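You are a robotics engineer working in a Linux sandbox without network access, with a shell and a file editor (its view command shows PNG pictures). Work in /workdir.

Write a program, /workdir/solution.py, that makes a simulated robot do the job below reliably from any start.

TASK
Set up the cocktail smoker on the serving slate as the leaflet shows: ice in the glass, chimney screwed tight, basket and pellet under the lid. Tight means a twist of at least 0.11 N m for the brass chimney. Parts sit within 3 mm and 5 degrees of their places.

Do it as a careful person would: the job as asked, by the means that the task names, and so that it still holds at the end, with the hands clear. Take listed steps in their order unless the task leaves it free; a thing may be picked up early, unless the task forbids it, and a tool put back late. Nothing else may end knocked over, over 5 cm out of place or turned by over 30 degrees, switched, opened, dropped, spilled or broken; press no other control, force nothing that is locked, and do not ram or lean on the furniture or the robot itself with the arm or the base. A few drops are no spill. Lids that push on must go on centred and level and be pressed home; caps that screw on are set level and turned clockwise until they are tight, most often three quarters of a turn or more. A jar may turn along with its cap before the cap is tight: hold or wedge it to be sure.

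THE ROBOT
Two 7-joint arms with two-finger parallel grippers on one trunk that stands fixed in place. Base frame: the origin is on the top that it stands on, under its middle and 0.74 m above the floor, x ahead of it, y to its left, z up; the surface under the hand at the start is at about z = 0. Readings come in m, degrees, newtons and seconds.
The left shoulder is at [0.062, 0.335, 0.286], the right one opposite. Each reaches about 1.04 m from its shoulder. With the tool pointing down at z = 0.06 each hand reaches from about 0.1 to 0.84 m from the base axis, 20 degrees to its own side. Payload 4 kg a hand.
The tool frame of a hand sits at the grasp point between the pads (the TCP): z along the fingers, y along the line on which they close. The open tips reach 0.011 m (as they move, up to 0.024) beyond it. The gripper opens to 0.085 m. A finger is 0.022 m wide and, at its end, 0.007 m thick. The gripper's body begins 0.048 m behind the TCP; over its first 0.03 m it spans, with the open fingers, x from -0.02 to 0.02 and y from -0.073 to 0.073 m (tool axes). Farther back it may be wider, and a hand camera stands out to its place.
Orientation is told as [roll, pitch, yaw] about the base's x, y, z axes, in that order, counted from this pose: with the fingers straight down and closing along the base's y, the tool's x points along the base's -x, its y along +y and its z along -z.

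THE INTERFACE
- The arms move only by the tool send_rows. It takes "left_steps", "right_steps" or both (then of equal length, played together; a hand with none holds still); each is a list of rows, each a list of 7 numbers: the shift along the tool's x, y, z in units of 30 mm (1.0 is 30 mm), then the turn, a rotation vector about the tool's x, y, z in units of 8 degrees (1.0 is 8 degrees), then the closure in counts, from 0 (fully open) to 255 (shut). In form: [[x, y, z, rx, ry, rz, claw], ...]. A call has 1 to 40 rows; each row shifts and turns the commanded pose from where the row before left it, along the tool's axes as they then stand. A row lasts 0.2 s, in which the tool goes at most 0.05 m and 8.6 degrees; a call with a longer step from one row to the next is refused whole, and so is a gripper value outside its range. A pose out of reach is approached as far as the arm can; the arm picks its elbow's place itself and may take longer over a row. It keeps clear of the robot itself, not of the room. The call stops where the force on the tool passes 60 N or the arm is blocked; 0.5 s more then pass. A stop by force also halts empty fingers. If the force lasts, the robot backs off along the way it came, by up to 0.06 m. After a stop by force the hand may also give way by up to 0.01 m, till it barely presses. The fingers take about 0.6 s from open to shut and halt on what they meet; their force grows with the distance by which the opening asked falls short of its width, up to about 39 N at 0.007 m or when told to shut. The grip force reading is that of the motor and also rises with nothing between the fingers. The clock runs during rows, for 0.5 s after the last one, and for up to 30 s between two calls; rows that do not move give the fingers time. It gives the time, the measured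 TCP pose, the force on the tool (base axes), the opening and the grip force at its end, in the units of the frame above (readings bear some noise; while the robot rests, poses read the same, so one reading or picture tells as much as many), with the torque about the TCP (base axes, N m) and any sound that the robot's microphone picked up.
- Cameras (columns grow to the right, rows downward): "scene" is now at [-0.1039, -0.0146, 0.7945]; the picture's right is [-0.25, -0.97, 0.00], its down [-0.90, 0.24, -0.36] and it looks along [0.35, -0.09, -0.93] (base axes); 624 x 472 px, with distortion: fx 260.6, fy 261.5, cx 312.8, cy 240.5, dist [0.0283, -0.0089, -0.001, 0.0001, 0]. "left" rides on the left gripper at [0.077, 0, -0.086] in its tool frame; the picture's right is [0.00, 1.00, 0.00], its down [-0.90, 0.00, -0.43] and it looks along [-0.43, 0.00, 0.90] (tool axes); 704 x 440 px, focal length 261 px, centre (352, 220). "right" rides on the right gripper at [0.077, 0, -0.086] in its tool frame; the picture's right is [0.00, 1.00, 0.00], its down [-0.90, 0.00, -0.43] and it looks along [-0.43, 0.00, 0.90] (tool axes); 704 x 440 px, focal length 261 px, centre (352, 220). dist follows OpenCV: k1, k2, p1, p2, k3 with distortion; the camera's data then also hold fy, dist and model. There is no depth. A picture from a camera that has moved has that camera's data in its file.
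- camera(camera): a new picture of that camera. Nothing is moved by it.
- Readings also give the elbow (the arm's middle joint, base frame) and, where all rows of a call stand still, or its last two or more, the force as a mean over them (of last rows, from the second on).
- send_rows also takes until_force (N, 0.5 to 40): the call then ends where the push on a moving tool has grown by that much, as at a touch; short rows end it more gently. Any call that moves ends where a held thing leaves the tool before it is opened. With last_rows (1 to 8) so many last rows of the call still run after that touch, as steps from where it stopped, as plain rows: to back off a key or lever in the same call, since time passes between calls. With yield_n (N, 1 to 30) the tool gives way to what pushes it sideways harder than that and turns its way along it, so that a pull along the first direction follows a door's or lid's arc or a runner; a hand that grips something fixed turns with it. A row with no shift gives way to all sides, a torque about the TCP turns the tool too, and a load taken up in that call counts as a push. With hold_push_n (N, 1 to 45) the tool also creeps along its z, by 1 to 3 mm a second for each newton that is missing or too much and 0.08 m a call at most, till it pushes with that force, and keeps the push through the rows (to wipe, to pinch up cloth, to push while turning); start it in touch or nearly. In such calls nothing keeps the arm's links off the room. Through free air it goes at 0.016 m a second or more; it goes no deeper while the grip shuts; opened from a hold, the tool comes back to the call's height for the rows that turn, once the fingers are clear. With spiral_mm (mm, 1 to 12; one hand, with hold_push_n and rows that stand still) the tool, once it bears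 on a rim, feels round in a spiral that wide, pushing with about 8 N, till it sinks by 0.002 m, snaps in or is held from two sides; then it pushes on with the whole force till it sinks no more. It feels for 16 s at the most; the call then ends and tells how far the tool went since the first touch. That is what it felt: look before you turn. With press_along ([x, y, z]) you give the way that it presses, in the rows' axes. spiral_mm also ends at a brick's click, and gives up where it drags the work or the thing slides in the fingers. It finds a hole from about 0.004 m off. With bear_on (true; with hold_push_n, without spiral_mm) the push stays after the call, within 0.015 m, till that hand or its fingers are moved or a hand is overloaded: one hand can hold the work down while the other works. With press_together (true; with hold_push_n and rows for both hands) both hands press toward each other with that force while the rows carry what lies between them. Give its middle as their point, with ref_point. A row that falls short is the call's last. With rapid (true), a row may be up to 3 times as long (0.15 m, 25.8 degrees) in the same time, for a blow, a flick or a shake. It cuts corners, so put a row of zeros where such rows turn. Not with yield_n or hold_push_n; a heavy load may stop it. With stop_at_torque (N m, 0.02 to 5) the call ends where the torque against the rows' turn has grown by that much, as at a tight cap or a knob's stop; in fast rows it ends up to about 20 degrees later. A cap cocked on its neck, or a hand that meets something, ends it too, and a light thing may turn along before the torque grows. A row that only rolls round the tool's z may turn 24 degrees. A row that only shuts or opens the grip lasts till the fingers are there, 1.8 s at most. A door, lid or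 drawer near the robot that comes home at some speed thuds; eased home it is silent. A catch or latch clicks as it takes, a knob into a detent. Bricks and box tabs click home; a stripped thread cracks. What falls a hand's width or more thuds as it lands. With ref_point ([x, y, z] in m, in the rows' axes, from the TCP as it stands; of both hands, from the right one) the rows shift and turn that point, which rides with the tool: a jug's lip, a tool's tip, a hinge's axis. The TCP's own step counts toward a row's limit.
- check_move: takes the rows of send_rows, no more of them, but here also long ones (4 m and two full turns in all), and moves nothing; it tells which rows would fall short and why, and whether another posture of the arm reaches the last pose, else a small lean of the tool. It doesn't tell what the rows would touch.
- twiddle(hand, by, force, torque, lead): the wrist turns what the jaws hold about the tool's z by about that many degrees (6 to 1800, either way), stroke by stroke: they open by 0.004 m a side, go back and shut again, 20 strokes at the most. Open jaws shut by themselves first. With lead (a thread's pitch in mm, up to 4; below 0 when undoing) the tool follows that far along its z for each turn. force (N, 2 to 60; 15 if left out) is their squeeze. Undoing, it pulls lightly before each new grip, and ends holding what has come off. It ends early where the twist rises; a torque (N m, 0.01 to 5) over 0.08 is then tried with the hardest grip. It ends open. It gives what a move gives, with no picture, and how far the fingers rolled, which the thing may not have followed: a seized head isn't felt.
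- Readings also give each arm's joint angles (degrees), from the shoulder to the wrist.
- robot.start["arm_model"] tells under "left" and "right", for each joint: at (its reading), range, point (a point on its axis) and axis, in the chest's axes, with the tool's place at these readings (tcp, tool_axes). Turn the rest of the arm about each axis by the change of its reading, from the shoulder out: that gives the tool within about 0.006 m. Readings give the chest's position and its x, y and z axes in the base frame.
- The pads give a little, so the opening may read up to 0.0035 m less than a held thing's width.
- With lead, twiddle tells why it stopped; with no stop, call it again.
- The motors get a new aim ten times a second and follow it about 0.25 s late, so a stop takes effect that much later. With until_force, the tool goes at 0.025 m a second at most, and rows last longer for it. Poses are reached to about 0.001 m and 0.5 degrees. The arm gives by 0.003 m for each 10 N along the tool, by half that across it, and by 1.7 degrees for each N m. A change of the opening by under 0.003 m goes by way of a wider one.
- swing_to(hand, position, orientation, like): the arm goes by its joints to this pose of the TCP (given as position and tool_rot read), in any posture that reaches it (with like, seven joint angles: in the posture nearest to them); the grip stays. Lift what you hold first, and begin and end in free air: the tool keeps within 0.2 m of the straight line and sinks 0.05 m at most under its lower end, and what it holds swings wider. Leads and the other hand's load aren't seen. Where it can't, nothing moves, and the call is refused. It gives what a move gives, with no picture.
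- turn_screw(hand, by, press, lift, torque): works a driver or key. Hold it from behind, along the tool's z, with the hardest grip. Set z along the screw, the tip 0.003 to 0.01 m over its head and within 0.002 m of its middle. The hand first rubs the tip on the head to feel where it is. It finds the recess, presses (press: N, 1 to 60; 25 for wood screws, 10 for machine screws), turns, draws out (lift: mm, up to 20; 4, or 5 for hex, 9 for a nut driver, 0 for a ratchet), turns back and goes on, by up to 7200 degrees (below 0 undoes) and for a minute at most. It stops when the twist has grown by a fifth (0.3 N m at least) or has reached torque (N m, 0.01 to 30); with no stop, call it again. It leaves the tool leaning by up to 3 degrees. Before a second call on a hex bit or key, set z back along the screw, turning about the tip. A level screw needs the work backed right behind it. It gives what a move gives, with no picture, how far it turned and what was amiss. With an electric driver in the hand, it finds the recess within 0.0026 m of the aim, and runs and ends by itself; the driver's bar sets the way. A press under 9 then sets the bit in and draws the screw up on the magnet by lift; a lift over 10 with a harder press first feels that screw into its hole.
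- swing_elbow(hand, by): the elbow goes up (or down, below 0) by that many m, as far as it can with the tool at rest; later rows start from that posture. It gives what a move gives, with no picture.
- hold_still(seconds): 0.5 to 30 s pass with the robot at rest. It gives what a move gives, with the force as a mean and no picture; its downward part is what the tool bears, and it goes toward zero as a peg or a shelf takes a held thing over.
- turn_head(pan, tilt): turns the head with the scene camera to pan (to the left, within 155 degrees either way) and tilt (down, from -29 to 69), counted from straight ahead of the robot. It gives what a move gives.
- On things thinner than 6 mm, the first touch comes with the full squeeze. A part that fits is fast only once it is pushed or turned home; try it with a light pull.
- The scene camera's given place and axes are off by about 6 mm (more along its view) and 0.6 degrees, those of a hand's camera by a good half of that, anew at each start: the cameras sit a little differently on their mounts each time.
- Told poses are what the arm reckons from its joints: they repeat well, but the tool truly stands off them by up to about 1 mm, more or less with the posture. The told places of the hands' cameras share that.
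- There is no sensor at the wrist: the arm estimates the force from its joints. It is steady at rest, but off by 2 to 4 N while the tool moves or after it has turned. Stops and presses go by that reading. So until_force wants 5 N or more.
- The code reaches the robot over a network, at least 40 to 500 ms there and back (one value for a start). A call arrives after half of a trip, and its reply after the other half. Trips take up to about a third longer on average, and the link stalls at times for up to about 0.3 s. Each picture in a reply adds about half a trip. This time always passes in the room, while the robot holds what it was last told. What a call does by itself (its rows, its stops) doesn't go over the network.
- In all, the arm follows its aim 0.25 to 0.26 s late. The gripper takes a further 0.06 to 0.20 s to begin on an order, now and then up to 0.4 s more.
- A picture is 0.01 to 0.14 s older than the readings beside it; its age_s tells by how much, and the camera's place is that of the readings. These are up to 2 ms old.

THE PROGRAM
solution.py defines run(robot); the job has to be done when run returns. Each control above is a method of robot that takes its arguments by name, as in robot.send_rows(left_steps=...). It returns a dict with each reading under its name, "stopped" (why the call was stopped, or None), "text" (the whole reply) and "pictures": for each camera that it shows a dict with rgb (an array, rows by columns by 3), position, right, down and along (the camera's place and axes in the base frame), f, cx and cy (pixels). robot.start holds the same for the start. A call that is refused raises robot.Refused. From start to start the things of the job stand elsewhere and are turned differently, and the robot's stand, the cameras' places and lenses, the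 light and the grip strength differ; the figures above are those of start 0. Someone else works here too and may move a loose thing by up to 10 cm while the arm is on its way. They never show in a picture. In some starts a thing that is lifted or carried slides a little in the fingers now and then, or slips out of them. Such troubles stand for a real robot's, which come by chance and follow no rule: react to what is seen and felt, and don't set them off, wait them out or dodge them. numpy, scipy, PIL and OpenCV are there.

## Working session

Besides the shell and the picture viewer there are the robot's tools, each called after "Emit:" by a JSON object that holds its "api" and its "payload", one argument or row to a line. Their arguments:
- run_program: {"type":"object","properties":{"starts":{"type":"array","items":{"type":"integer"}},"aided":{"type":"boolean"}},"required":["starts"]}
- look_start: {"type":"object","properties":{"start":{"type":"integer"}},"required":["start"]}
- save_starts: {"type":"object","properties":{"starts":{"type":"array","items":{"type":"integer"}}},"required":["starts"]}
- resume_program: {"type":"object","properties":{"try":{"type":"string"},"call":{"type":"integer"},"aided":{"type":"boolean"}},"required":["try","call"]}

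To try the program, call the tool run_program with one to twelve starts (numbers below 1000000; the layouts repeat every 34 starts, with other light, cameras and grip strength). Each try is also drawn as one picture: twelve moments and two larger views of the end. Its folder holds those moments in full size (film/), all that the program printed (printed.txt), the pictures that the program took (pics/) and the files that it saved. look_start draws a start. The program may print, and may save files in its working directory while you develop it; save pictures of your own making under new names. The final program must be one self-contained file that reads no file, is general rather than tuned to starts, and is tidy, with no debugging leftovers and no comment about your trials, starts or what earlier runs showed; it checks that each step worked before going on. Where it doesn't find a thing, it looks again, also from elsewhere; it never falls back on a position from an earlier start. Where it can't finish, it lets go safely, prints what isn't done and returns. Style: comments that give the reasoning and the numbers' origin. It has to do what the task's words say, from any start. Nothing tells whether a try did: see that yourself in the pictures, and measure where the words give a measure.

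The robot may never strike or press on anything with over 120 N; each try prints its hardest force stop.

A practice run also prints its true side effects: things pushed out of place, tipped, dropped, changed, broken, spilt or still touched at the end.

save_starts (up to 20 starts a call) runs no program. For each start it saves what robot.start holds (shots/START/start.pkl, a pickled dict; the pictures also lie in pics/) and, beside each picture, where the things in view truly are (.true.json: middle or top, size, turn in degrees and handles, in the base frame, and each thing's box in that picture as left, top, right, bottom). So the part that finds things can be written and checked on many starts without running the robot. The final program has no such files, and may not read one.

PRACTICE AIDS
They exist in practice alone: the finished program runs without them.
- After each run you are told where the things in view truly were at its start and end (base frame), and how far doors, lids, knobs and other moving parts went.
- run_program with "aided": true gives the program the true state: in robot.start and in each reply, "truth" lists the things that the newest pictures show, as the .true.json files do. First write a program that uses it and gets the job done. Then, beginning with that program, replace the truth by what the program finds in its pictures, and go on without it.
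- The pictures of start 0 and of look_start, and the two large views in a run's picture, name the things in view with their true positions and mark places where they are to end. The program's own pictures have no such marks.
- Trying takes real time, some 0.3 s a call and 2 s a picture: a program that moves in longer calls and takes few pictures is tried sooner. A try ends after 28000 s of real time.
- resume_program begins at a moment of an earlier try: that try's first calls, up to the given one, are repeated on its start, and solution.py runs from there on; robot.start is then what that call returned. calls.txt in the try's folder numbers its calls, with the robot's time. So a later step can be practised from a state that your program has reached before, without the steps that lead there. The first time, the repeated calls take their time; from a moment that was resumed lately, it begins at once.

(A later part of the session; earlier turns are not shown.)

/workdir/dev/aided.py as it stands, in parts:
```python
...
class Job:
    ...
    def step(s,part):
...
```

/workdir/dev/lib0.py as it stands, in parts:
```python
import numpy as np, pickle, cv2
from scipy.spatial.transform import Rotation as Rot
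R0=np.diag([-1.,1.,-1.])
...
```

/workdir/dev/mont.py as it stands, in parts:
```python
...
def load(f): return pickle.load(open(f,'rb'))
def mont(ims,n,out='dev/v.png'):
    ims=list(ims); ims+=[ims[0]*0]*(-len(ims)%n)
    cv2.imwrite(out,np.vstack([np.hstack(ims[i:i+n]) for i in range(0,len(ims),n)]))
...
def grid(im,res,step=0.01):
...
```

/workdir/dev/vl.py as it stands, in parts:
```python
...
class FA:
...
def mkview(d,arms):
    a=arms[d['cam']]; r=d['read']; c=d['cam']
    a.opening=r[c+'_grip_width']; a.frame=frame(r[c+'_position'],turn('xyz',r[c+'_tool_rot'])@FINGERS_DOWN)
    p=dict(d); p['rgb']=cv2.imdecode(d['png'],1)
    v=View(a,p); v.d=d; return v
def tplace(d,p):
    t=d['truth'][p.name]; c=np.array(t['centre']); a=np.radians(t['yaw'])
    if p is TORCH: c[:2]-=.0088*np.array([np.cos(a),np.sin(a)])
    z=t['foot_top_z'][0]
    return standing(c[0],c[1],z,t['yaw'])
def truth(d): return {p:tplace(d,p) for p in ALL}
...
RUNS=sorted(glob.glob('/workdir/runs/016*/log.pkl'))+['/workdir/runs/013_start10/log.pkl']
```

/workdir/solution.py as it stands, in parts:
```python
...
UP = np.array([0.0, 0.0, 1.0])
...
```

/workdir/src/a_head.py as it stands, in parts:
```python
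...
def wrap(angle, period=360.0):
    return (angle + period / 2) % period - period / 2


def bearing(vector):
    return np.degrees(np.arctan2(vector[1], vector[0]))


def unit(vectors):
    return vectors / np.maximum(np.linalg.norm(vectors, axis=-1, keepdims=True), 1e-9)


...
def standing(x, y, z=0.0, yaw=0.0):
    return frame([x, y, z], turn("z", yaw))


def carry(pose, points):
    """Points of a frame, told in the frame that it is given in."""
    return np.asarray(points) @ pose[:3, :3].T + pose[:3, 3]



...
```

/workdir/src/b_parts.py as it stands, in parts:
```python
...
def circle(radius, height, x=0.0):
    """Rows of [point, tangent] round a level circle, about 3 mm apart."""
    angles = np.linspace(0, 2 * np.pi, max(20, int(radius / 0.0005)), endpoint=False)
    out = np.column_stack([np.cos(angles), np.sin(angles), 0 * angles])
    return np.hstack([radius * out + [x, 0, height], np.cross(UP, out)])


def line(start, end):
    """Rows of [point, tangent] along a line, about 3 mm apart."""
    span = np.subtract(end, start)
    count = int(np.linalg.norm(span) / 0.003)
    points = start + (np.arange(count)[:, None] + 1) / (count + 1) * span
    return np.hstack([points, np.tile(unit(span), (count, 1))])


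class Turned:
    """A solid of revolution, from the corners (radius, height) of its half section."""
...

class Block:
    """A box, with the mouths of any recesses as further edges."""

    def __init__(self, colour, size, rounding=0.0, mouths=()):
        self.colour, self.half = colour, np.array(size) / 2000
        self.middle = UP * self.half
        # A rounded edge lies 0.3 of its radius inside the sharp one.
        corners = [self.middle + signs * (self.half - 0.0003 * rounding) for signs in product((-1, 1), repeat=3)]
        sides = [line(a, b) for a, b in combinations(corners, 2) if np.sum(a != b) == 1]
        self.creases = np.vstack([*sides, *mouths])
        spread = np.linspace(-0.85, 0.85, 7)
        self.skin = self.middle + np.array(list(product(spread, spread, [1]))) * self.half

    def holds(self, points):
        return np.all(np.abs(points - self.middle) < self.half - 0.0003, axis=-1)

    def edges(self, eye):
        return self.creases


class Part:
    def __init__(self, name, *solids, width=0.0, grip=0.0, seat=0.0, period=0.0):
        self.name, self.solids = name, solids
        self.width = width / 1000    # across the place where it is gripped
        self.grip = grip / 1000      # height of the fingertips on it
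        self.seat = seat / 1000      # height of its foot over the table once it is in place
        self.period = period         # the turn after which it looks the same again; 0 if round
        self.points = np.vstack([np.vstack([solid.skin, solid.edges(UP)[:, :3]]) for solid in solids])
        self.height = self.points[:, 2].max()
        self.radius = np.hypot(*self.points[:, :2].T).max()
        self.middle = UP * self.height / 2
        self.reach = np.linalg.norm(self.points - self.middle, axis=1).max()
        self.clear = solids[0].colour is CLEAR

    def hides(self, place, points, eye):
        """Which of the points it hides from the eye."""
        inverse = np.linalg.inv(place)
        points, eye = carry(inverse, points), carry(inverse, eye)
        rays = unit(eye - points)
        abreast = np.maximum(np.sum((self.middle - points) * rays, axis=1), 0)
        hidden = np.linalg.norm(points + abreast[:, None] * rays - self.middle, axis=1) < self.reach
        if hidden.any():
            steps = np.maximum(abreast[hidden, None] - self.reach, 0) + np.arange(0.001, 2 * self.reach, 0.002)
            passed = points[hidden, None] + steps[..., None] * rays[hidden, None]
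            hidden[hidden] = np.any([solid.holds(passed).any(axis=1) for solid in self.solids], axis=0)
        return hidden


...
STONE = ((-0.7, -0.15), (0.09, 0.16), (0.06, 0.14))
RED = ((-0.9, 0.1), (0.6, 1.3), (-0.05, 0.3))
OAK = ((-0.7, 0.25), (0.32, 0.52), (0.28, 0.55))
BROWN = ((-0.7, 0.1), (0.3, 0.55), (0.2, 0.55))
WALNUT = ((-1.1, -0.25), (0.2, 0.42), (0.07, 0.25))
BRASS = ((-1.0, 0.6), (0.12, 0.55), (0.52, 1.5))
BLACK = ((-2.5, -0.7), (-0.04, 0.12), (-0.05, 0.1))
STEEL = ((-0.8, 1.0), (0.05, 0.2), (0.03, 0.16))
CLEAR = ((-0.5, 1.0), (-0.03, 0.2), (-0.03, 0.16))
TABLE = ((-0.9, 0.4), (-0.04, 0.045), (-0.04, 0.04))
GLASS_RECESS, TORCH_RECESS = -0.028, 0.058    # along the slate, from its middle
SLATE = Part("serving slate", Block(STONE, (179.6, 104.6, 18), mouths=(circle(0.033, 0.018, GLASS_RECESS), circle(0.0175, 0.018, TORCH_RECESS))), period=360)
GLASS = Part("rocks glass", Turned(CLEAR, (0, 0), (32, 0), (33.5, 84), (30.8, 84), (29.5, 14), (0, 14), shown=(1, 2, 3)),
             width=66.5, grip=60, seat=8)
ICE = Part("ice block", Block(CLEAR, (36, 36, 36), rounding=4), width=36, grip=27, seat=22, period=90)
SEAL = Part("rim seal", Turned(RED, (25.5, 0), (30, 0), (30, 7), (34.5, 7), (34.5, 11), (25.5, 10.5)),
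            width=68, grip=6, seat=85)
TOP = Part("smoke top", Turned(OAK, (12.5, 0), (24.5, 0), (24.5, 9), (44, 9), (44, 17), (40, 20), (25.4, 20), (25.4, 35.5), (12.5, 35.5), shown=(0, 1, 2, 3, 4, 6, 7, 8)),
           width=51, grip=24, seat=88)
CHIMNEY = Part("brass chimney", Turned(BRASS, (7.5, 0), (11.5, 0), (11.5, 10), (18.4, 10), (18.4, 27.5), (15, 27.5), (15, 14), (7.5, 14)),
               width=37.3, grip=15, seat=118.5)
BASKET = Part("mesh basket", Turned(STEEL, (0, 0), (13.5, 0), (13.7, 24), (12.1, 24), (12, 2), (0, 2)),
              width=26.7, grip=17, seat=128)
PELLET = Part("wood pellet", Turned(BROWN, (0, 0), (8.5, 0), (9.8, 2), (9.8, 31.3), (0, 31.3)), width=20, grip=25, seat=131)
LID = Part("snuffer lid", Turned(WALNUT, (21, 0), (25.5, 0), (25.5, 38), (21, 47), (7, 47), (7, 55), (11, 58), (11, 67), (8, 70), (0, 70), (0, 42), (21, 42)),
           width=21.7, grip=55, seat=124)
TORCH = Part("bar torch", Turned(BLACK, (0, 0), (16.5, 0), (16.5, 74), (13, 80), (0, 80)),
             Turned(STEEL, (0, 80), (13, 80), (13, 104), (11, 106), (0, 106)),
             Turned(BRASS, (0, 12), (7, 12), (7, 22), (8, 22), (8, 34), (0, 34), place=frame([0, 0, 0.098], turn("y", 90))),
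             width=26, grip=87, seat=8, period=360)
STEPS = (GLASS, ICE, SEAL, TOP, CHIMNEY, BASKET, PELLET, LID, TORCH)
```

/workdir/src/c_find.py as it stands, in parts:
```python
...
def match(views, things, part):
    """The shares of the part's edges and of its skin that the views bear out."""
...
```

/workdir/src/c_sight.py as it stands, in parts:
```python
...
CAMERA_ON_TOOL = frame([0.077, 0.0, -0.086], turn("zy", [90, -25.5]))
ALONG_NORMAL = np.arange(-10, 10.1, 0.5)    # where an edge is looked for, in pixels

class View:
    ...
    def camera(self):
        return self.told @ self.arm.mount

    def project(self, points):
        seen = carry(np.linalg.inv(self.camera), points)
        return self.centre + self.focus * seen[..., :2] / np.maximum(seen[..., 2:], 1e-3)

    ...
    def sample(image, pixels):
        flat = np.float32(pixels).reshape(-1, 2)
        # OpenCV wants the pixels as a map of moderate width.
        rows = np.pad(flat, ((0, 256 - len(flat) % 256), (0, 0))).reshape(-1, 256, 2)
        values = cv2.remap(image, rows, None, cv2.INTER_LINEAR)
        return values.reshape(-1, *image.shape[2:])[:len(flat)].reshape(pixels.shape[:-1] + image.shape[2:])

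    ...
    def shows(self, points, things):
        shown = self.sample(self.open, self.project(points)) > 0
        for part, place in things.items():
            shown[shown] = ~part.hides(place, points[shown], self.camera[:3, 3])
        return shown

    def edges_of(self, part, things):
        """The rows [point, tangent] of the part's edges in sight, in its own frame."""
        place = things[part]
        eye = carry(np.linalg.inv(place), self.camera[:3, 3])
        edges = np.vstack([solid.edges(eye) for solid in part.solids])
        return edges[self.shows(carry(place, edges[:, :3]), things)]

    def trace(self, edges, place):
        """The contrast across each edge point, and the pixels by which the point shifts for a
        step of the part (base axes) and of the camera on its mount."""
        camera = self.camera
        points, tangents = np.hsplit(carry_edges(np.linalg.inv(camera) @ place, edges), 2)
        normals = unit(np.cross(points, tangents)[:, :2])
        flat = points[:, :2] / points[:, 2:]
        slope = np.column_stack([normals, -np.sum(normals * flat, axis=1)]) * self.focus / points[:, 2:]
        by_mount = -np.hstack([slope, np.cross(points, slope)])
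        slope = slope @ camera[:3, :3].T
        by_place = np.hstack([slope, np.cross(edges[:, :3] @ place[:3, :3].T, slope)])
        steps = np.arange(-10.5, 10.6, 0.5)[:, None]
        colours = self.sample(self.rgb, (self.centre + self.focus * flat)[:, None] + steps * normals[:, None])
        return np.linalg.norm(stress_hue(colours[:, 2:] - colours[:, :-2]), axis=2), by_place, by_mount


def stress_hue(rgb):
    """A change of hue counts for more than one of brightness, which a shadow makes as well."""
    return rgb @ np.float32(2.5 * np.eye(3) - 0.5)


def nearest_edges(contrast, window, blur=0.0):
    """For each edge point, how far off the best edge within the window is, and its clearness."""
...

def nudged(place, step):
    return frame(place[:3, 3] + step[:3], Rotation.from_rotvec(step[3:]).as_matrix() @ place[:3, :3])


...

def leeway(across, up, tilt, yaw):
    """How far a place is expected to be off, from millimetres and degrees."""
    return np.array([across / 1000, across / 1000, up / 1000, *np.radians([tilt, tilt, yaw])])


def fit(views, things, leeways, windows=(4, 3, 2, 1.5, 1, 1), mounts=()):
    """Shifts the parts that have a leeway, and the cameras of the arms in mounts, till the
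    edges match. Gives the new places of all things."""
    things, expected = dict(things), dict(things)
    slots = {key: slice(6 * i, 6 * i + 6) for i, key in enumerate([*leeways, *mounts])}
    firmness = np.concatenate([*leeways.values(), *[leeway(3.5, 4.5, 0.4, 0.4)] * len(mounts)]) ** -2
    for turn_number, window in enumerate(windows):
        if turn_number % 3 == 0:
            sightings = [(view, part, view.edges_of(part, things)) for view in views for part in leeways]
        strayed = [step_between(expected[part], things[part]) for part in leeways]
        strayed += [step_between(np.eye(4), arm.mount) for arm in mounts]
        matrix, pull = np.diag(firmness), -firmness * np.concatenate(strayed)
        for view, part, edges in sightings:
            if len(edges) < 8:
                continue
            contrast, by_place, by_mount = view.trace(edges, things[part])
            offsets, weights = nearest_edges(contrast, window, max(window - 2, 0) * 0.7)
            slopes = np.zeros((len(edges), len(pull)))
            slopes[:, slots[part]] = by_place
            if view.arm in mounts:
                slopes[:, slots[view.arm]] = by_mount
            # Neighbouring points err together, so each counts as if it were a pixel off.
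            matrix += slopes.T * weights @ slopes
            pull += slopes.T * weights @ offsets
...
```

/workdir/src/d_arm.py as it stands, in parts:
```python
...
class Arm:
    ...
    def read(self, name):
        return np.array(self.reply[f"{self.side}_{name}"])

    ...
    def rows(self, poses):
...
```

View /workdir/dev/v.png

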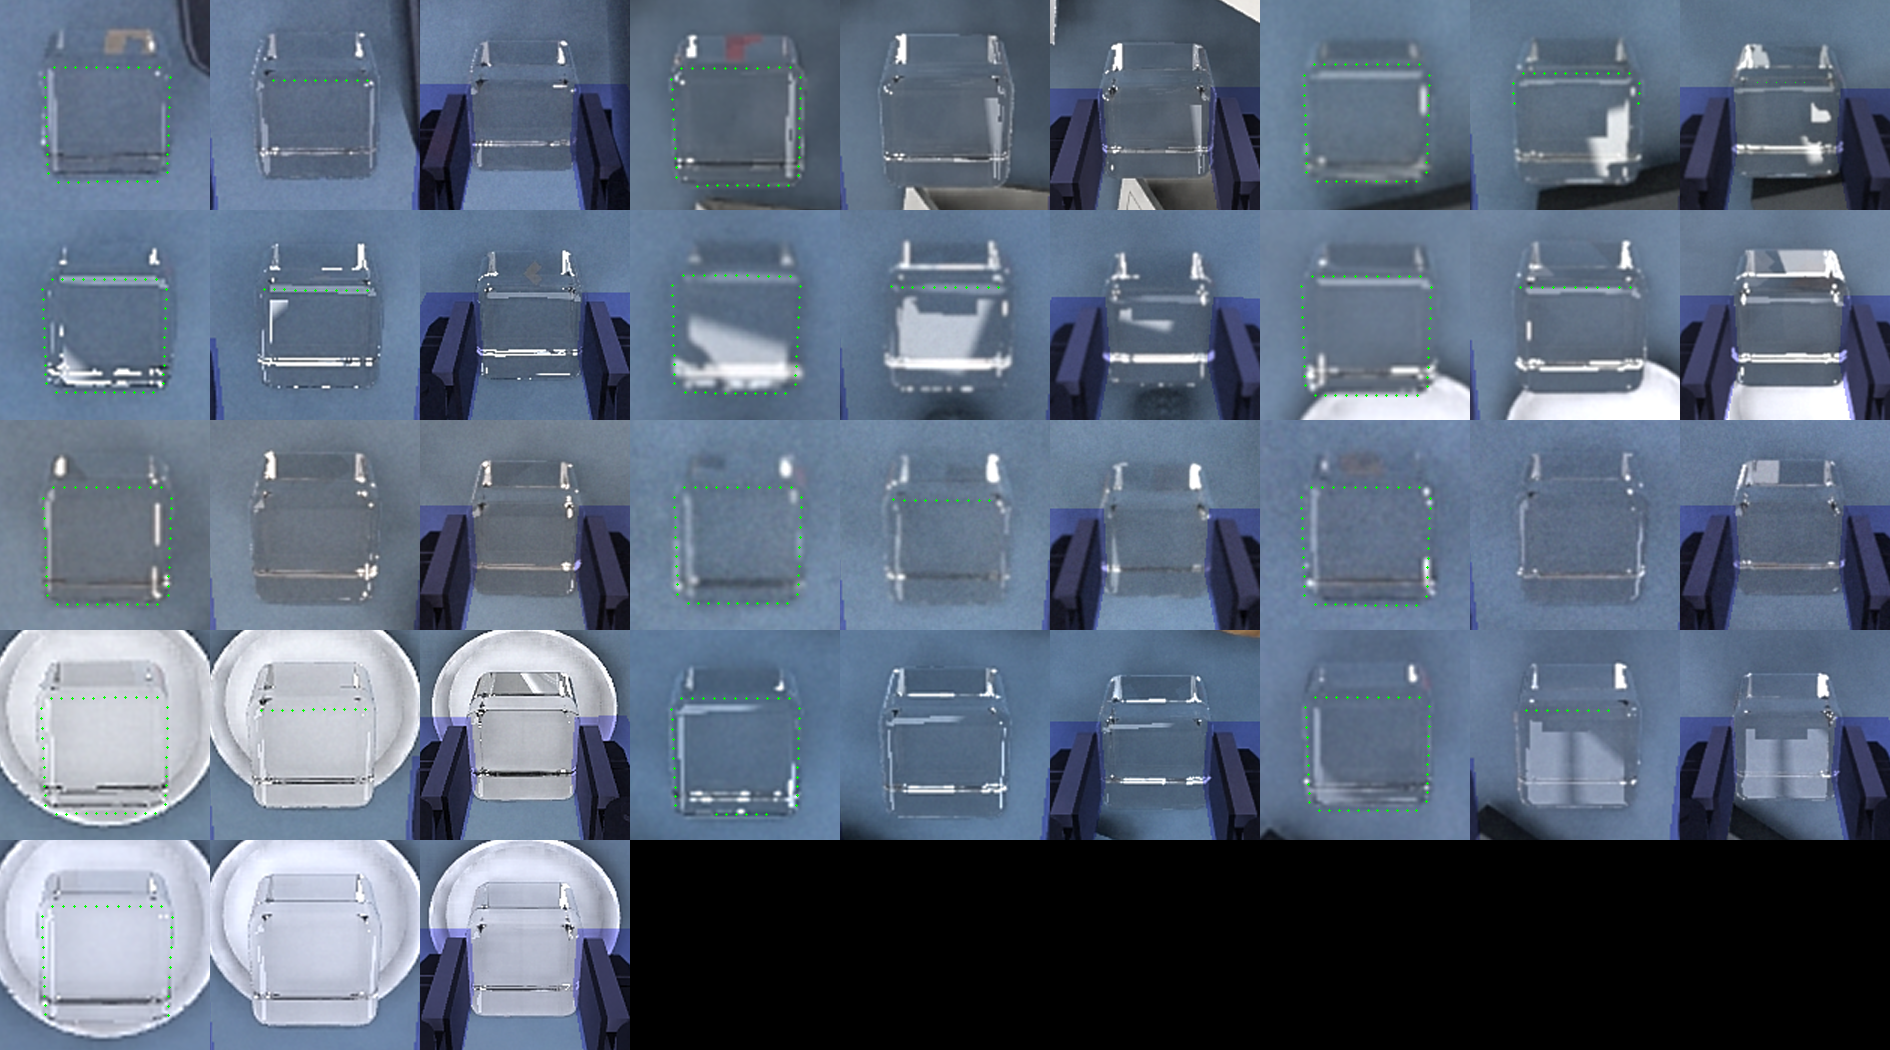

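```bash
cd /workdir; python3 - <<'E'
s=open('src/b_parts.py').read()
a=s.index("class Block:"); b=s.index("class Part:")
s=s[:a]+'''class Block:
    """A box, with the mouths of any recesses as further edges."""

    def __init__(self, colour, size, mouths=(), rounding=0.0):
        self.colour, self.middle = colour, UP * size / 2000
        self.half = (np.array(size) / 2 - rounding) / 1000
        corners = [self.middle + signs * self.half for signs in product((-1, 1), repeat=3)]
        sides = [line(a, b) for a, b in combinations(corners, 2) if np.sum(a != b) == 1]
        self.creases = np.vstack([*sides, *mouths])
        self.rounding = rounding / 1000
        spread = np.linspace(-0.85, 0.85, 7)
        self.skin = self.middle + np.array(list(product(spread, spread, [1]))) * size / 2000

    def holds(self, points):
        return np.all(np.abs(points - self.middle) < self.half + 0.7 * self.rounding - 0.0003, axis=-1)

    def edges(self, eye):
        if not self.rounding:
            return self.creases
        # A rounded edge shows only where it is the outline, and there at its tangent ray.
        points, tangents = np.hsplit(self.creases, 2)
        corner = unit((points - self.middle) * (1 - np.abs(tangents)))
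        out = unit(np.cross(eye - points, tangents))
        lean = np.sum(out * corner, axis=1, keepdims=True)
        return np.hstack([points + self.rounding * np.sign(lean) * out, tangents])[np.abs(lean[:, 0]) > 0.7]


'''+s[b:]
s=s.replace('''STEPS = (''','''DISH = Part("ice dish", Turned(WHITE, (0, 0), (31, 0), (35.5, 10), (33, 10), (29, 4), (0, 4), shown=(1, 2)))
STEPS = (''').replace("TABLE = ((","WHITE = ((0.25, 1.2), (0.09, 0.22), (0.06, 0.2))\nTABLE = ((")
open('src/b_parts.py','w').write(s)
s=open('src/c_sight.py').read()
s=s.replace("def trace(self, edges, place):","def trace(self, part, edges, place):").replace("view.trace(edges","view.trace(part, edges")
s=s.replace('''        slope = np.column_stack''','''        pixels = self.centre + self.focus * flat
        outward = pixels - self.project(carry(place, part.middle))
        normals *= np.where(np.sum(normals * outward, axis=1, keepdims=True) < 0, -1, 1)
        slope = np.column_stack''').replace("(self.centre + self.focus * flat)[:, None]","pixels[:, None]")
s=s.replace('''        return np.linalg.norm(stress_hue(colours[:, 2:] - colours[:, :-2]), axis=2), by_place, by_mount''','''        contrast = np.linalg.norm(stress_hue(colours[:, 2:] - colours[:, :-2]), axis=2)
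        if part is ICE:
            # Its outline is faint and the lines within it are bright: seek the outermost edge.
            contrast = np.minimum(K[0] * contrast, K[1]) + K[4] * contrast
            beyond = ndimage.maximum_filter1d(contrast, 7, axis=1)[:, np.minimum(np.arange(41) + K[2], 40)]
            contrast = np.maximum(contrast - K[3] * beyond, 0)
        return contrast, by_place, by_mount''').replace("ALONG_NORMAL =","K=[2,.15,7,.7,.1]\nALONG_NORMAL =")
open('src/c_sight.py','w').write(s)
s=open('src/c_find.py').read()
s=s.replace("view.trace(edges","view.trace(part, edges")
open('src/c_find.py','w').write(s)
E
cat > dev/t17.py <<'E'
from vl import *
M=load('dev/mounts.pkl'); D=[]
for f in RUNS:
    L=load(f); arms={s:FA(s) for s in ('left','right')}
    for s in arms: arms[s].mount=M[f][s]
    D.append([mkview([d for d in L if d['tag']=='ice block:'+t][0],arms) for t in ('high','hover','gripped')])
for k in ([2,.15,7,.7,.1],[1,9,7,0,0],[3,.15,7,.7,.1],[2,.15,6,1,.1],[3,.25,7,.8,.03],[3,.15,6,.5,.03],[4,.2,7,.6,0.03]):
  K[:]=k
  for W in ((4,3,2,1.5,1,1),(5,4,4,3,3,3,2.5,2.5,2)):
    rng=np.random.default_rng(0); E=[];G=[];Mm=[]
    for vs in D:
        T=truth(vs[1].d); t=T[ICE]; e=[]
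        for i in range(6):
            T[ICE]=t@standing(*rng.normal(0,.0015,2),0,rng.normal(0,5))
            F=fit(vs[:2],T,{ICE:leeway(5,.01,.01,15)},windows=W); P=F[ICE]
            e.append([*(vs[1].tool[:3,:3].T@(P-t)[:3,3])[:2]*1e3,wrap(bearing(P[:,0])-bearing(t[:,0]),90)])
        E.append(e); Mm.append(match(vs[:2],F,ICE)[0])
        Q=fit(vs[2:],F,{ICE:leeway(5,.01,.01,15)},windows=W)[ICE]; G.append((vs[1].tool[:3,:3].T@(Q-P)[:3,3])[0]*1e3)
    E=np.array(E); print(k,len(W),'bias',E.mean((0,1)),'between',E.mean(1).std(0),'within',E.std(1).mean(0),'max',abs(E).max((0,1)),'g %.2f %.2f m %.2f %.2f'%(np.mean(G),np.std(G),min(Mm),max(Mm)))
E
python3 dev/t17.py
```

```text
[2, 0.15, 7, 0.7, 0.1] 6 bias [0.03 0.38 0.36] between [0.85 0.81 0.82] within [0.07 0.18 0.89] max [1.68 1.88 7.58] g -0.11 0.42 m 0.26 0.47
[2, 0.15, 7, 0.7, 0.1] 9 bias [-0.08  0.49 -0.09] between [0.87 0.88 1.36] within [0.01 0.02 0.11] max [1.66 1.91 3.69] g 0.01 0.45 m 0.24 0.47
[1, 9, 7, 0, 0] 6 bias [0.33 0.3  1.36] between [0.92 0.7  2.32] within [0.16 0.95 3.19] max [ 2.22  3.45 12.67] g -0.23 0.63 m 0.28 0.53
[1, 9, 7, 0, 0] 9 bias [0.25 0.35 1.46] between [1.01 0.81 2.43] within [0.14 0.73 3.72] max [ 2.23  3.05 13.56] g -0.12 0.61 m 0.24 0.63
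[3, 0.15, 7, 0.7, 0.1] 6 bias [0.07 0.4  0.18] between [0.89 0.82 0.74] within [0.15 0.25 1.07] max [1.88 2.24 8.95] g -0.04 0.50 m 0.24 0.44
[3, 0.15, 7, 0.7, 0.1] 9 bias [-0.06  0.47 -0.25] between [0.93 0.93 1.11] within [0.02 0.02 0.1 ] max [1.74 1.93 2.56] g 0.12 0.58 m 0.22 0.44
[2, 0.15, 6, 1, 0.1] 6 bias [-0.04  0.44 -0.12] between [0.88 0.93 0.85] within [0.08 0.1  0.53] max [1.78 2.3  7.56] g 0.00 0.48 m 0.17 0.38
[2, 0.15, 6, 1, 0.1] 9 bias [-0.21  0.48 -0.06] between [0.89 0.91 1.29] within [0.01 0.01 0.1 ] max [1.75 2.12 3.4 ] g 0.13 0.59 m 0.17 0.38
[3, 0.25, 7, 0.8, 0.03] 6 bias [-0.03  0.41  0.22] between [0.8  0.84 0.9 ] within [0.07 0.14 0.66] max [1.5  1.98 7.45] g -0.07 0.40 m 0.29 0.55
[3, 0.25, 7, 0.8, 0.03] 9 bias [-0.14  0.51  0.09] between [0.84 0.88 1.43] within [0.01 0.01 0.07] max [1.53 1.93 3.28] g 0.07 0.44 m 0.29 0.55
[3, 0.15, 6, 0.5, 0.03] 6 bias [0.1  0.49 0.27] between [0.95 0.73 1.29] within [0.25 0.53 1.45] max [ 3.25  2.9  14.01] g 0.01 0.59 m 0.25 0.46
[3, 0.15, 6, 0.5, 0.03] 9 bias [-0.01  0.63 -0.33] between [1.   0.8  1.34] within [0.09 0.21 0.65] max [ 2.    3.   12.86] g 0.05 0.51 m 0.23 0.46
[4, 0.2, 7, 0.6, 0.03] 6 bias [0.12 0.48 0.2 ] between [0.91 0.74 0.88] within [0.27 0.38 1.43] max [ 4.01  2.78 14.11] g -0.02 0.46 m 0.31 0.52
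[4, 0.2, 7, 0.6, 0.03] 9 bias [-0.03  0.59 -0.23] between [0.9  0.82 1.23] within [0.08 0.17 0.6 ] max [ 1.83  2.84 12.56] g 0.08 0.50 m 0.28 0.52
```

```bash
cd /workdir; cat > src/a_head.py <<'E'
"""Sets up the cocktail smoker on its serving slate, in the order of the leaflet.

The hands' cameras survey the table and calibrate themselves on the parts. Each part is then
looked at closely, carried low, centred on what bears it and lowered till it is felt to sit.
Lengths are in metres, angles in degrees and forces in newtons, unless said otherwise.
"""
from itertools import combinations, islice, product

import cv2
import numpy as np
from scipy import ndimage
from scipy.spatial.transform import Rotation

UP = np.array([0.0, 0.0, 1.0])


class Setback(Exception):
    """A step went wrong in a way that another attempt may mend."""


def wrap(angle, period=360.0):
    return (angle + period / 2) % period - period / 2


def bearing(vector):
    return np.degrees(np.arctan2(vector[1], vector[0]))


def unit(vectors):
    return vectors / np.maximum(np.linalg.norm(vectors, axis=-1, keepdims=True), 1e-9)


def turn(axes, angles):
    return Rotation.from_euler(axes, angles, degrees=True).as_matrix()


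def frame(origin, axes=np.eye(3)):
    result = np.eye(4)
    result[:3, :3], result[:3, 3] = axes, origin
    return result


def standing(x, y, z=0.0, yaw=0.0):
    return frame([x, y, z], turn("z", yaw))


def carry(place, points):
    """Points of a frame, told in the frame that it is given in."""
    return np.asarray(points) @ place[:3, :3].T + place[:3, 3]


def carry_edges(place, edges):
    return np.hstack([carry(place, edges[:, :3]), edges[:, 3:] @ place[:3, :3].T])


def carry_balls(place, balls):
    return np.column_stack([carry(place, balls[:, :3]), balls[:, 3]])


def nudged(place, step):
    """The frame after a small step [shift, rotation vector] about its own origin."""
    return frame(place[:3, 3] + step[:3], Rotation.from_rotvec(step[3:]).as_matrix() @ place[:3, :3])


def step_between(place, other):
    spin = Rotation.from_matrix(other[:3, :3] @ place[:3, :3].T).as_rotvec()
    return np.concatenate([other[:3, 3] - place[:3, 3], spin])


def tilt(place):
    return np.degrees(np.arccos(np.clip(place[2, 2], -1, 1)))


def lean(place, yaw):
    """How far a frame's z leans toward the yaw, and how far to the side of it."""
    axis = turn("z", -yaw) @ place[:3, 2]
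    return np.degrees([np.arctan2(axis[0], axis[2]), np.arcsin(np.clip(axis[1], -1, 1))])


def thinned(rows, count):
    return rows[np.unique(np.linspace(0, len(rows) - 1, count).astype(int))]
E
python3 - <<'E'
s=open('/workdir/src/b_parts.py').read()
s=s.replace('''    def edges(self, eye):
        """The creases, and''','''    def distance(self, points):
        x, y, z = carry(self.inverse, points).T
        from_corners = np.column_stack([np.hypot(x, y), z])[:, None] - self.corners
        spans = np.roll(self.corners, -1, axis=0) - self.corners
        shares = np.clip(np.sum(from_corners * spans, axis=2) / np.sum(spans ** 2, axis=1), 0, 1)
        gaps = np.linalg.norm(from_corners - shares[..., None] * spans, axis=2)
        return gaps.min(axis=1) * ~self.holds(points)

    def edges(self, eye):
        """The creases, and''')
s=s.replace('''    def edges(self, eye):
        if not self.rounding''','''    def distance(self, points):
        beyond = np.maximum(np.abs(points - self.middle) - self.half, 0)
        return np.linalg.norm(beyond, axis=1) - self.rounding

    def edges(self, eye):
        if not self.rounding''')
a=s.index("class Part:"); b=s.index("        self.points = np.vstack")
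s=s[:a]+'''class Part:
    """grip: the height of the fingertips on it and its width there. waist: the same for
    standing it up. rim: the height over the table of what it must pass on its way in, and
    seat that of its foot once it is in. period: the turn after which it looks the same again,
    0 if it is round. tumbles: the tilts at which it can lie after a fall."""

    def __init__(self, name, *solids, grip=(0, 0), waist=(0, 0), rim=0, seat=0, period=0, tumbles=()):
        self.name, self.solids, self.period, self.tumbles = name, solids, period, tumbles
        self.grip, self.waist, (self.rim, self.seat) = np.array([grip, waist, (rim, seat)]) / 1000
'''+s[b:]
a=s.index("SLATE = Part(")
s=s[:a]+'''SLATE = Part("serving slate",
             Block(STONE, (179.6, 104.6, 18),
                   mouths=(circle(0.033, 0.018, GLASS_RECESS), circle(0.0175, 0.018, TORCH_RECESS))),
             period=360)
DISH = Part("ice dish", Turned(WHITE, (0, 0), (31, 0), (35.5, 10), (33, 10), (29, 4), (0, 4), shown=(1, 2)))
GLASS = Part("rocks glass",
             Turned(CLEAR, (0, 0), (32, 0), (33.5, 84), (30.8, 84), (29.5, 14), (0, 14), shown=(1, 2, 3)),
             grip=(60, 66.5), waist=(45, 65.5), rim=18, seat=8, tumbles=(89, 180))
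ICE = Part("ice block", Block(CLEAR, (36, 36, 36), rounding=4), grip=(27, 36), rim=92, seat=22, period=90)
SEAL = Part("rim seal",
            Turned(RED, (25.5, 0), (30, 0), (30, 7), (34.5, 7), (34.5, 11), (25.5, 10.5)),
            grip=(5, 68.5), waist=(9, 68.5), rim=92, seat=85, tumbles=(180,))
TOP = Part("smoke top",
           Turned(OAK, (12.5, 0), (24.5, 0), (24.5, 9), (44, 9), (44, 17), (40, 20), (25.4, 20),
                  (25.4, 35.5), (12.5, 35.5), shown=(0, 1, 2, 3, 4, 6, 7, 8)),
           grip=(24, 51), waist=(0, 49), rim=96, seat=88, tumbles=(180,))
CHIMNEY = Part("brass chimney",
               Turned(BRASS, (7.5, 0), (11.5, 0), (11.5, 10), (18.4, 10), (18.4, 27.5), (15, 27.5),
                      (15, 14), (7.5, 14)),
               grip=(15, 37.5), waist=(16, 37.5), rim=124, seat=118.5, tumbles=(55, 90, 180))
BASKET = Part("mesh basket",
              Turned(STEEL, (0, 0), (13.5, 0), (13.7, 24), (12.1, 24), (12, 2), (0, 2)),
              grip=(17, 27), waist=(12, 27), rim=142, seat=128, tumbles=(90, 180))
PELLET = Part("wood pellet",
              Turned(BROWN, (0, 0), (8.5, 0), (9.8, 2), (9.8, 31.3), (0, 31.3)),
              grip=(24.5, 20), waist=(14, 20), rim=152, seat=131, tumbles=(90,))
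LID = Part("snuffer lid",
           Turned(WALNUT, (21, 0), (25.5, 0), (25.5, 38), (21, 47), (7, 47), (7, 55), (11, 58), (11, 67),
                  (8, 70), (0, 70), (0, 42), (21, 42)),
           grip=(55, 22), waist=(20, 51), rim=163, seat=124, tumbles=(90, 117))
TORCH = Part("bar torch",
             Turned(BLACK, (0, 0), (16.5, 0), (16.5, 74), (13, 80), (0, 80)),
             Turned(STEEL, (0, 80), (13, 80), (13, 104), (11, 106), (0, 106), shown=(2, 3)),
             Turned(BRASS, (0, 12), (7, 12), (7, 22), (8, 22), (8, 34), (0, 34), shown=(3, 4),
                    place=frame([0, 0, 0.098], turn("y", 90))),
             grip=(87, 26), waist=(48, 33), rim=18, seat=8, period=360, tumbles=(90,))
# The leaflet's steps: each part, and the one that it is centred on.
STEPS = {GLASS: SLATE, ICE: GLASS, SEAL: GLASS, TOP: SEAL, CHIMNEY: TOP, BASKET: CHIMNEY,
         PELLET: BASKET, LID: TOP, TORCH: SLATE}
FLOORS = {DISH: 0.004, SLATE: 0.018}    # what a loose part may stand on, besides the table
'''
open('/workdir/src/b_parts.py','w').write(s)

s=open('/workdir/src/c_sight.py').read()
s=s.replace("K=[2,.15,7,.7,.1]\n","").replace("K[0]","3").replace("K[1]","0.25").replace("K[2]","7").replace("K[3]","0.8").replace("K[4]","0.03")
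a=s.index("def nudged"); b=s.index("def leeway")
s=s[:a]+s[b:]
s=s.replace('''    """How far a place is expected to be off, from millimetres and degrees."""
    return np.array([across / 1000, across / 1000, up / 1000, *np.radians([tilt, tilt, yaw])])''','''    """How far a place is expected to be off, as a covariance; from millimetres and degrees."""
    return np.diag([across / 1000, across / 1000, up / 1000, *np.radians([tip, tip, yaw])]) ** 2''').replace("def leeway(across, up, tilt, yaw)","def leeway(across, up, tip, yaw)")
s=s.replace("windows=(4, 3, 2, 1.5, 1, 1)","windows=(5, 4, 4, 3, 3, 2, 1.5, 1, 1)")
s=s.replace("firmness = np.concatenate([*leeways.values(), *[leeway(3.5, 4.5, 0.4, 0.4)] * len(mounts)]) ** -2","firmness = np.linalg.inv(block_diag(*leeways.values(), *[leeway(3.5, 4.5, 0.4, 0.4)] * len(mounts)))")
s=s.replace("np.diag(firmness), -firmness * np.concatenate(strayed)","firmness.copy(), -firmness @ np.concatenate(strayed)")
open('/workdir/src/c_sight.py','w').write(s)
s=open('/workdir/src/a_head.py').read()
s=s.replace("from scipy.spatial","from scipy.linalg import block_diag\nfrom scipy.spatial")
open('/workdir/src/a_head.py','w').write(s)
E
cat > src/c_find.py <<'E'


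def likeness(tones, colour):
    """1 within the colour's ranges, fading beyond them by about the pictures' grain."""
    low, high = np.float32(colour).T
    beyond = np.maximum(np.maximum(low - tones, tones - high), 0) / np.float32([0.1, 0.025, 0.025])
    return np.exp(-np.sum(beyond ** 2, axis=-1))


def match(views, things, part):
    """The share of the part's edges that the views bear out, times that of its skin."""
    edges_found, skin_found = [np.zeros(5)], [np.zeros(1)]
    for view in views:
        edges = view.edges_of(part, things)
        if len(edges):
            edges_found.append(nearest_edges(view.trace(part, edges, things[part])[0], 0.8)[1])
        for solid in part.solids:
            skin = carry(things[part], solid.skin)
            tones = view.tones(view.project(skin[view.shows(skin, things)]))
            skin_found.append(likeness(tones, solid.colour))
    return np.concatenate(edges_found).mean() * np.sqrt(np.concatenate(skin_found).mean())


def is_gone(view, things, part):
    """Whether the view shows nothing but bare table where the part was."""
    points = carry(things[part], part.points)
    others = {other: place for other, place in things.items() if other is not part}
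    if np.linalg.norm(points[0] - view.camera[:3, 3]) > 0.5 or view.shows(points, others).mean() < 0.8:
        return False
    bare = likeness(view.tones(view.project(points)), TABLE).mean()
    return bare > 0.7 and match([view], fit([view], things, {part: leeway(1, 1, 0.1, 3)}), part) < 0.1


# ---------------------------------------------------------------------------------------------
# Finding. Thrown onto a level plane, all views agree on what lies at that plane's height.
# ---------------------------------------------------------------------------------------------

def lies(part, fallen):
    """The ways in which the part may rest on a floor, with its middle over the origin."""
    for tipped in (0, *part.tumbles) if fallen else (0,):
        yaws = np.arange(0, 360 if tipped % 180 else part.period or 1, 5 if part is SLATE else 15)
        # A fallen torch rolls on till its nozzle props it.
        for spin, yaw in product((-75, 75) if tipped and part is TORCH else (0,), yaws):
            axes = turn("zyz", [spin, tipped, yaw])
            yield frame([*-(axes @ part.middle)[:2], -np.min(part.points @ axes[2])], axes)


class Sweep:
    CELL = 0.002
    WAYS = np.radians(np.arange(0, 180, 22.5))

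    def __init__(self, views, low, high):
        self.views, self.low, self.maps = views, np.array(low), {}
        x, y = np.meshgrid(*[np.arange(a, b, self.CELL) for a, b in zip(low, high)], indexing="ij")
        self.grid = np.stack([x, y, 0 * x], axis=-1)

    def blend(self, height, measure):
        """The mean of a measure over the views; the nearer ones have more say."""
        total, says = 0.0, 0.1
        for view in self.views:
            pixels = view.project(self.grid + UP * height)
            distance = np.linalg.norm(self.grid + UP * height - view.camera[:3, 3], axis=-1)
            say = np.float32(view.sample(view.open, pixels) * (0.4 / np.maximum(distance, 0.35)) ** 4)
            total, says = total + say * measure(view, pixels), says + say
        return total / says

    def edge_map(self, height):
        """For each of the WAYS, how plainly an edge runs that way through each cell."""
        def plainness(view, pixels):
            dx, dy = np.gradient(stress_hue(view.sample(view.rgb, pixels)), axis=(0, 1))
            xx, xy, yy = (np.einsum("ijk,ijk->ij", a, b) for a, b in ((dx, dx), (dx, dy), (dy, dy)))
            cos, sin = np.float32([np.cos(self.WAYS), np.sin(self.WAYS)])[..., None, None]
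            return ((xx * sin ** 2 - 2 * xy * sin * cos + yy * cos ** 2) / (xx + yy + 0.04 ** 2)) ** 3

        level = round(height / 0.004)
        if level not in self.maps:
            self.maps[level] = self.blend(level * 0.004, plainness)
        return self.maps[level]

    def colour_map(self, height, colour):
        level = round(height / 0.008)
        if (level, colour) not in self.maps:
            self.maps[level, colour] = self.blend(
                level * 0.008, lambda view, pixels: likeness(view.tones(pixels), colour))
        return self.maps[level, colour]

    def footprint(self, points):
        hull = cv2.convexHull(np.int32(np.round((points[:, :2] - self.low) / self.CELL))[:, ::-1].copy())
        return cv2.fillConvexPoly(np.zeros(self.grid.shape[:2], np.uint8), hull, 1) > 0

    def score(self, part, lie, bare):
        """For each cell, how well the part would fit there, lying so and seen from above."""
        def at(cells, point):
            return np.roll(cells, -np.round(point[:2] / self.CELL).astype(int), axis=(0, 1))

        eye = carry(np.linalg.inv(lie), 10 * UP)
        edges = carry_edges(lie, np.vstack([solid.edges(eye) for solid in part.solids]))
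        edges = edges[~part.hides(lie, edges[:, :3], 10 * UP) & (np.abs(edges[:, 5]) < 0.7)]
        edges = edges[edges[:, 2] > np.min(carry(lie, part.points)[:, 2]) + 0.008]
        edge = np.mean([at(self.edge_map(row[2])[round(bearing(row[3:]) / 22.5) % 8], row)
                        for row in thinned(edges, 50)], axis=0)
        colour = []
        for solid in part.solids:
            skin = carry(lie, solid.skin + 0.12 * (solid.skin.mean(axis=0) - solid.skin))
            cells = bare if part.clear else self.colour_map(skin[:, 2].mean(), solid.colour)
            colour += [at(cells, point) for point in thinned(skin, 25)]
        return (edge + 0.1 * (not part.clear)) * np.mean(colour, axis=0)

    def guesses(self, part, things, fallen=False):
        """(score, place) of where the part may be among the things: best first, no two alike."""
        bare = np.minimum(1.4 * self.colour_map(0, TABLE), 1)
        floor, free = np.zeros(bare.shape), np.ones(bare.shape, bool)
        for other, place in things.items():
            covered = self.footprint(carry(place, other.points * [0.85, 0.85, 1]))
            if other in FLOORS:
                floor[covered] = FLOORS[other]
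                bare[covered] = fallen or other is DISH
            elif other is not part:
                free[covered] = False
        # What is printed on the leaflets has no bare floor round it.
        free = free * np.minimum(0.4 + 1.5 * ndimage.uniform_filter(bare, int(2 * part.reach / self.CELL) + 25), 1)
        found = []
        for lie, raised_by in product(lies(part, fallen), (0, FLOORS[SLATE]) if fallen else (0,)):
            fitting = free * (np.abs(floor - raised_by) < 0.009)
            if not fitting.any():
                continue
            score = self.score(part, standing(0, 0, raised_by) @ lie, bare) * fitting
            peaks = np.argwhere((score == ndimage.maximum_filter(score, 11)) & (score > 0))
            for i, j in peaks[np.argsort(-score[tuple(peaks.T)])[:8]]:
                found.append((score[i, j], frame(self.grid[i, j] + UP * floor[i, j]) @ lie))
        given = []
        for score, place in sorted(found, key=lambda pair: -pair[0]):
            steps = [step_between(place, other) for other in given]
            if all(np.linalg.norm(step[:3]) > 0.015 or np.linalg.norm(step[3:]) > 0.5 for step in steps):
                given.append(place)
                yield score, place

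    def clutter(self, known):
        """The distance to all that is not among the known sets of points, as a function.

        Where no view shows bare table something stands, up to where a view sees past it."""
        table = self.colour_map(0, TABLE) > 0.4
        centre, size, angle = cv2.minAreaRect(np.float32(self.grid[ndimage.binary_opening(table, iterations=4)][:, :2]))
        taken = self.footprint(cv2.boxPoints((centre, np.subtract(size, 0.03), angle))) & ~table
        taken &= ~ndimage.binary_dilation(np.any([self.footprint(points) for points in known], axis=0), iterations=4)
        taken = ndimage.binary_opening(taken)[::2, ::2]
        pasts = []
        for view in self.views:
            pixels = np.indices(view.open.shape[::-1]).T
            pasts.append(cv2.erode(np.uint8(likeness(view.tones(pixels), TABLE) > 0.6) * view.open, np.ones((3, 3))))
        layers = []
        for height in np.arange(0, 0.3, 2 * self.CELL):
            layers.append(taken.copy())
            points = self.grid[::2, ::2][taken] + UP * height
            if height > 0.01:
                taken[taken] = ~np.any([view.sample(past, view.project(points))
                                        for view, past in zip(self.views, pasts)], axis=0)
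        field = np.float32(ndimage.distance_transform_edt(~np.stack(layers, axis=-1)))

        def distance(points):
            cells = (points - [*self.low, 0]) / (2 * self.CELL)
            within = np.clip(cells, 0, np.array(field.shape) - 1)
            return 2 * self.CELL * (ndimage.map_coordinates(field, within.T, order=1) + np.linalg.norm(cells - within, axis=1))
        return distance
E
cat > dev/t14.py <<'E'
from vl import *
M=load('dev/mounts.pkl'); ims=[]
for f in RUNS[int(sys.argv[1])::2]:
    L=load(f); arms={s:FA(s) for s in ('left','right')}
    V=[mkview(d,arms) for d in L if d['tag'] in('survey','calib')]
    T=truth(V[-1].d); T[DISH]=tplace(V[-1].d,DISH); t0=time.time(); W=[v for v in V if v.d['tag']=='survey']
    S=Sweep(W,(-.1,-.6),(.7,.4)); th={}
    for p in (SLATE,TOP,SEAL,LID,CHIMNEY): th[p]=next(S.guesses(p,th))[1]
    e0=max(np.linalg.norm((th[p]-T[p])[:2,3]) for p in th)*1e3
    lw={p:leeway(10,.1,.05,5) for p in th}
    th=fit(V,th,lw,windows=(6,6,5,4,3,2),mounts=list(arms.values()))
    for a in arms.values(): fit([v for v in V if v.arm is a],th,lw,windows=(2,1.5,1,1,1,1),mounts=[a])
    dm=max(abs((arms[s].mount-M[f][s])[:3,3]).max() for s in arms)*1e3
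    S=Sweep(W,(-.1,-.6),(.7,.4)); th={}; out=''
    for p in (SLATE,DISH,TOP,SEAL,LID,CHIMNEY,TORCH,PELLET,BASKET,GLASS,ICE):
        G=list(islice(S.guesses(p,th),30)); th[p]=G[0][1]
        ok=[np.linalg.norm((g-T[p])[:2,3])<.008 for v,g in G]
        out+=' %s %02.0f/%02.0f%s'%(p.name.split()[1][:3],100*max([v for (v,g),o in zip(G,ok) if o],default=0),100*max([v for (v,g),o in zip(G,ok) if not o],default=0),'' if ok[0] else '!!')
    t1=time.time(); D=S.clutter([carry(th[p],p.points) for p in th])
    print(f[19:26],'%.1f %.1f'%(e0,dm),out,'%.0fs %.0fs'%(t1-t0,time.time()-t1))
    X=S.grid[::2,::2].reshape(-1,3); H=sum((D(X+UP*z)<.001)*1. for z in np.arange(0,.3,.004)).reshape(200,250)
    ims.append(cv2.applyColorMap(np.uint8(np.sqrt(H/75)*255),cv2.COLORMAP_TURBO))
mont(ims,4,'dev/v%s.png'%sys.argv[1])
E
(python3 dev/t14.py 0 > /tmp/a0 2>&1 &  python3 dev/t14.py 1 > /tmp/a1 2>&1; wait); cat /tmp/a0 /tmp/a1
```

```text
Traceback (most recent call last):
  File "/workdir/dev/t14.py", line 1, in <module>
    from vl import *
  File "/workdir/dev/vl.py", line 7, in <module>
    ALL=(SLATE,)+STEPS
        ~~~~~~~~^~~~~~
TypeError: can only concatenate tuple (not "dict") to tuple
Traceback (most recent call last):
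  File "/workdir/dev/t14.py", line 1, in <module>
    from vl import *
  File "/workdir/dev/vl.py", line 7, in <module>
    ALL=(SLATE,)+STEPS
        ~~~~~~~~^~~~~~
TypeError: can only concatenate tuple (not "dict") to tuple
```

View /workdir/dev/v0.png

```text
The path /workdir/dev/v0.png does not exist. Please provide a valid path.
```

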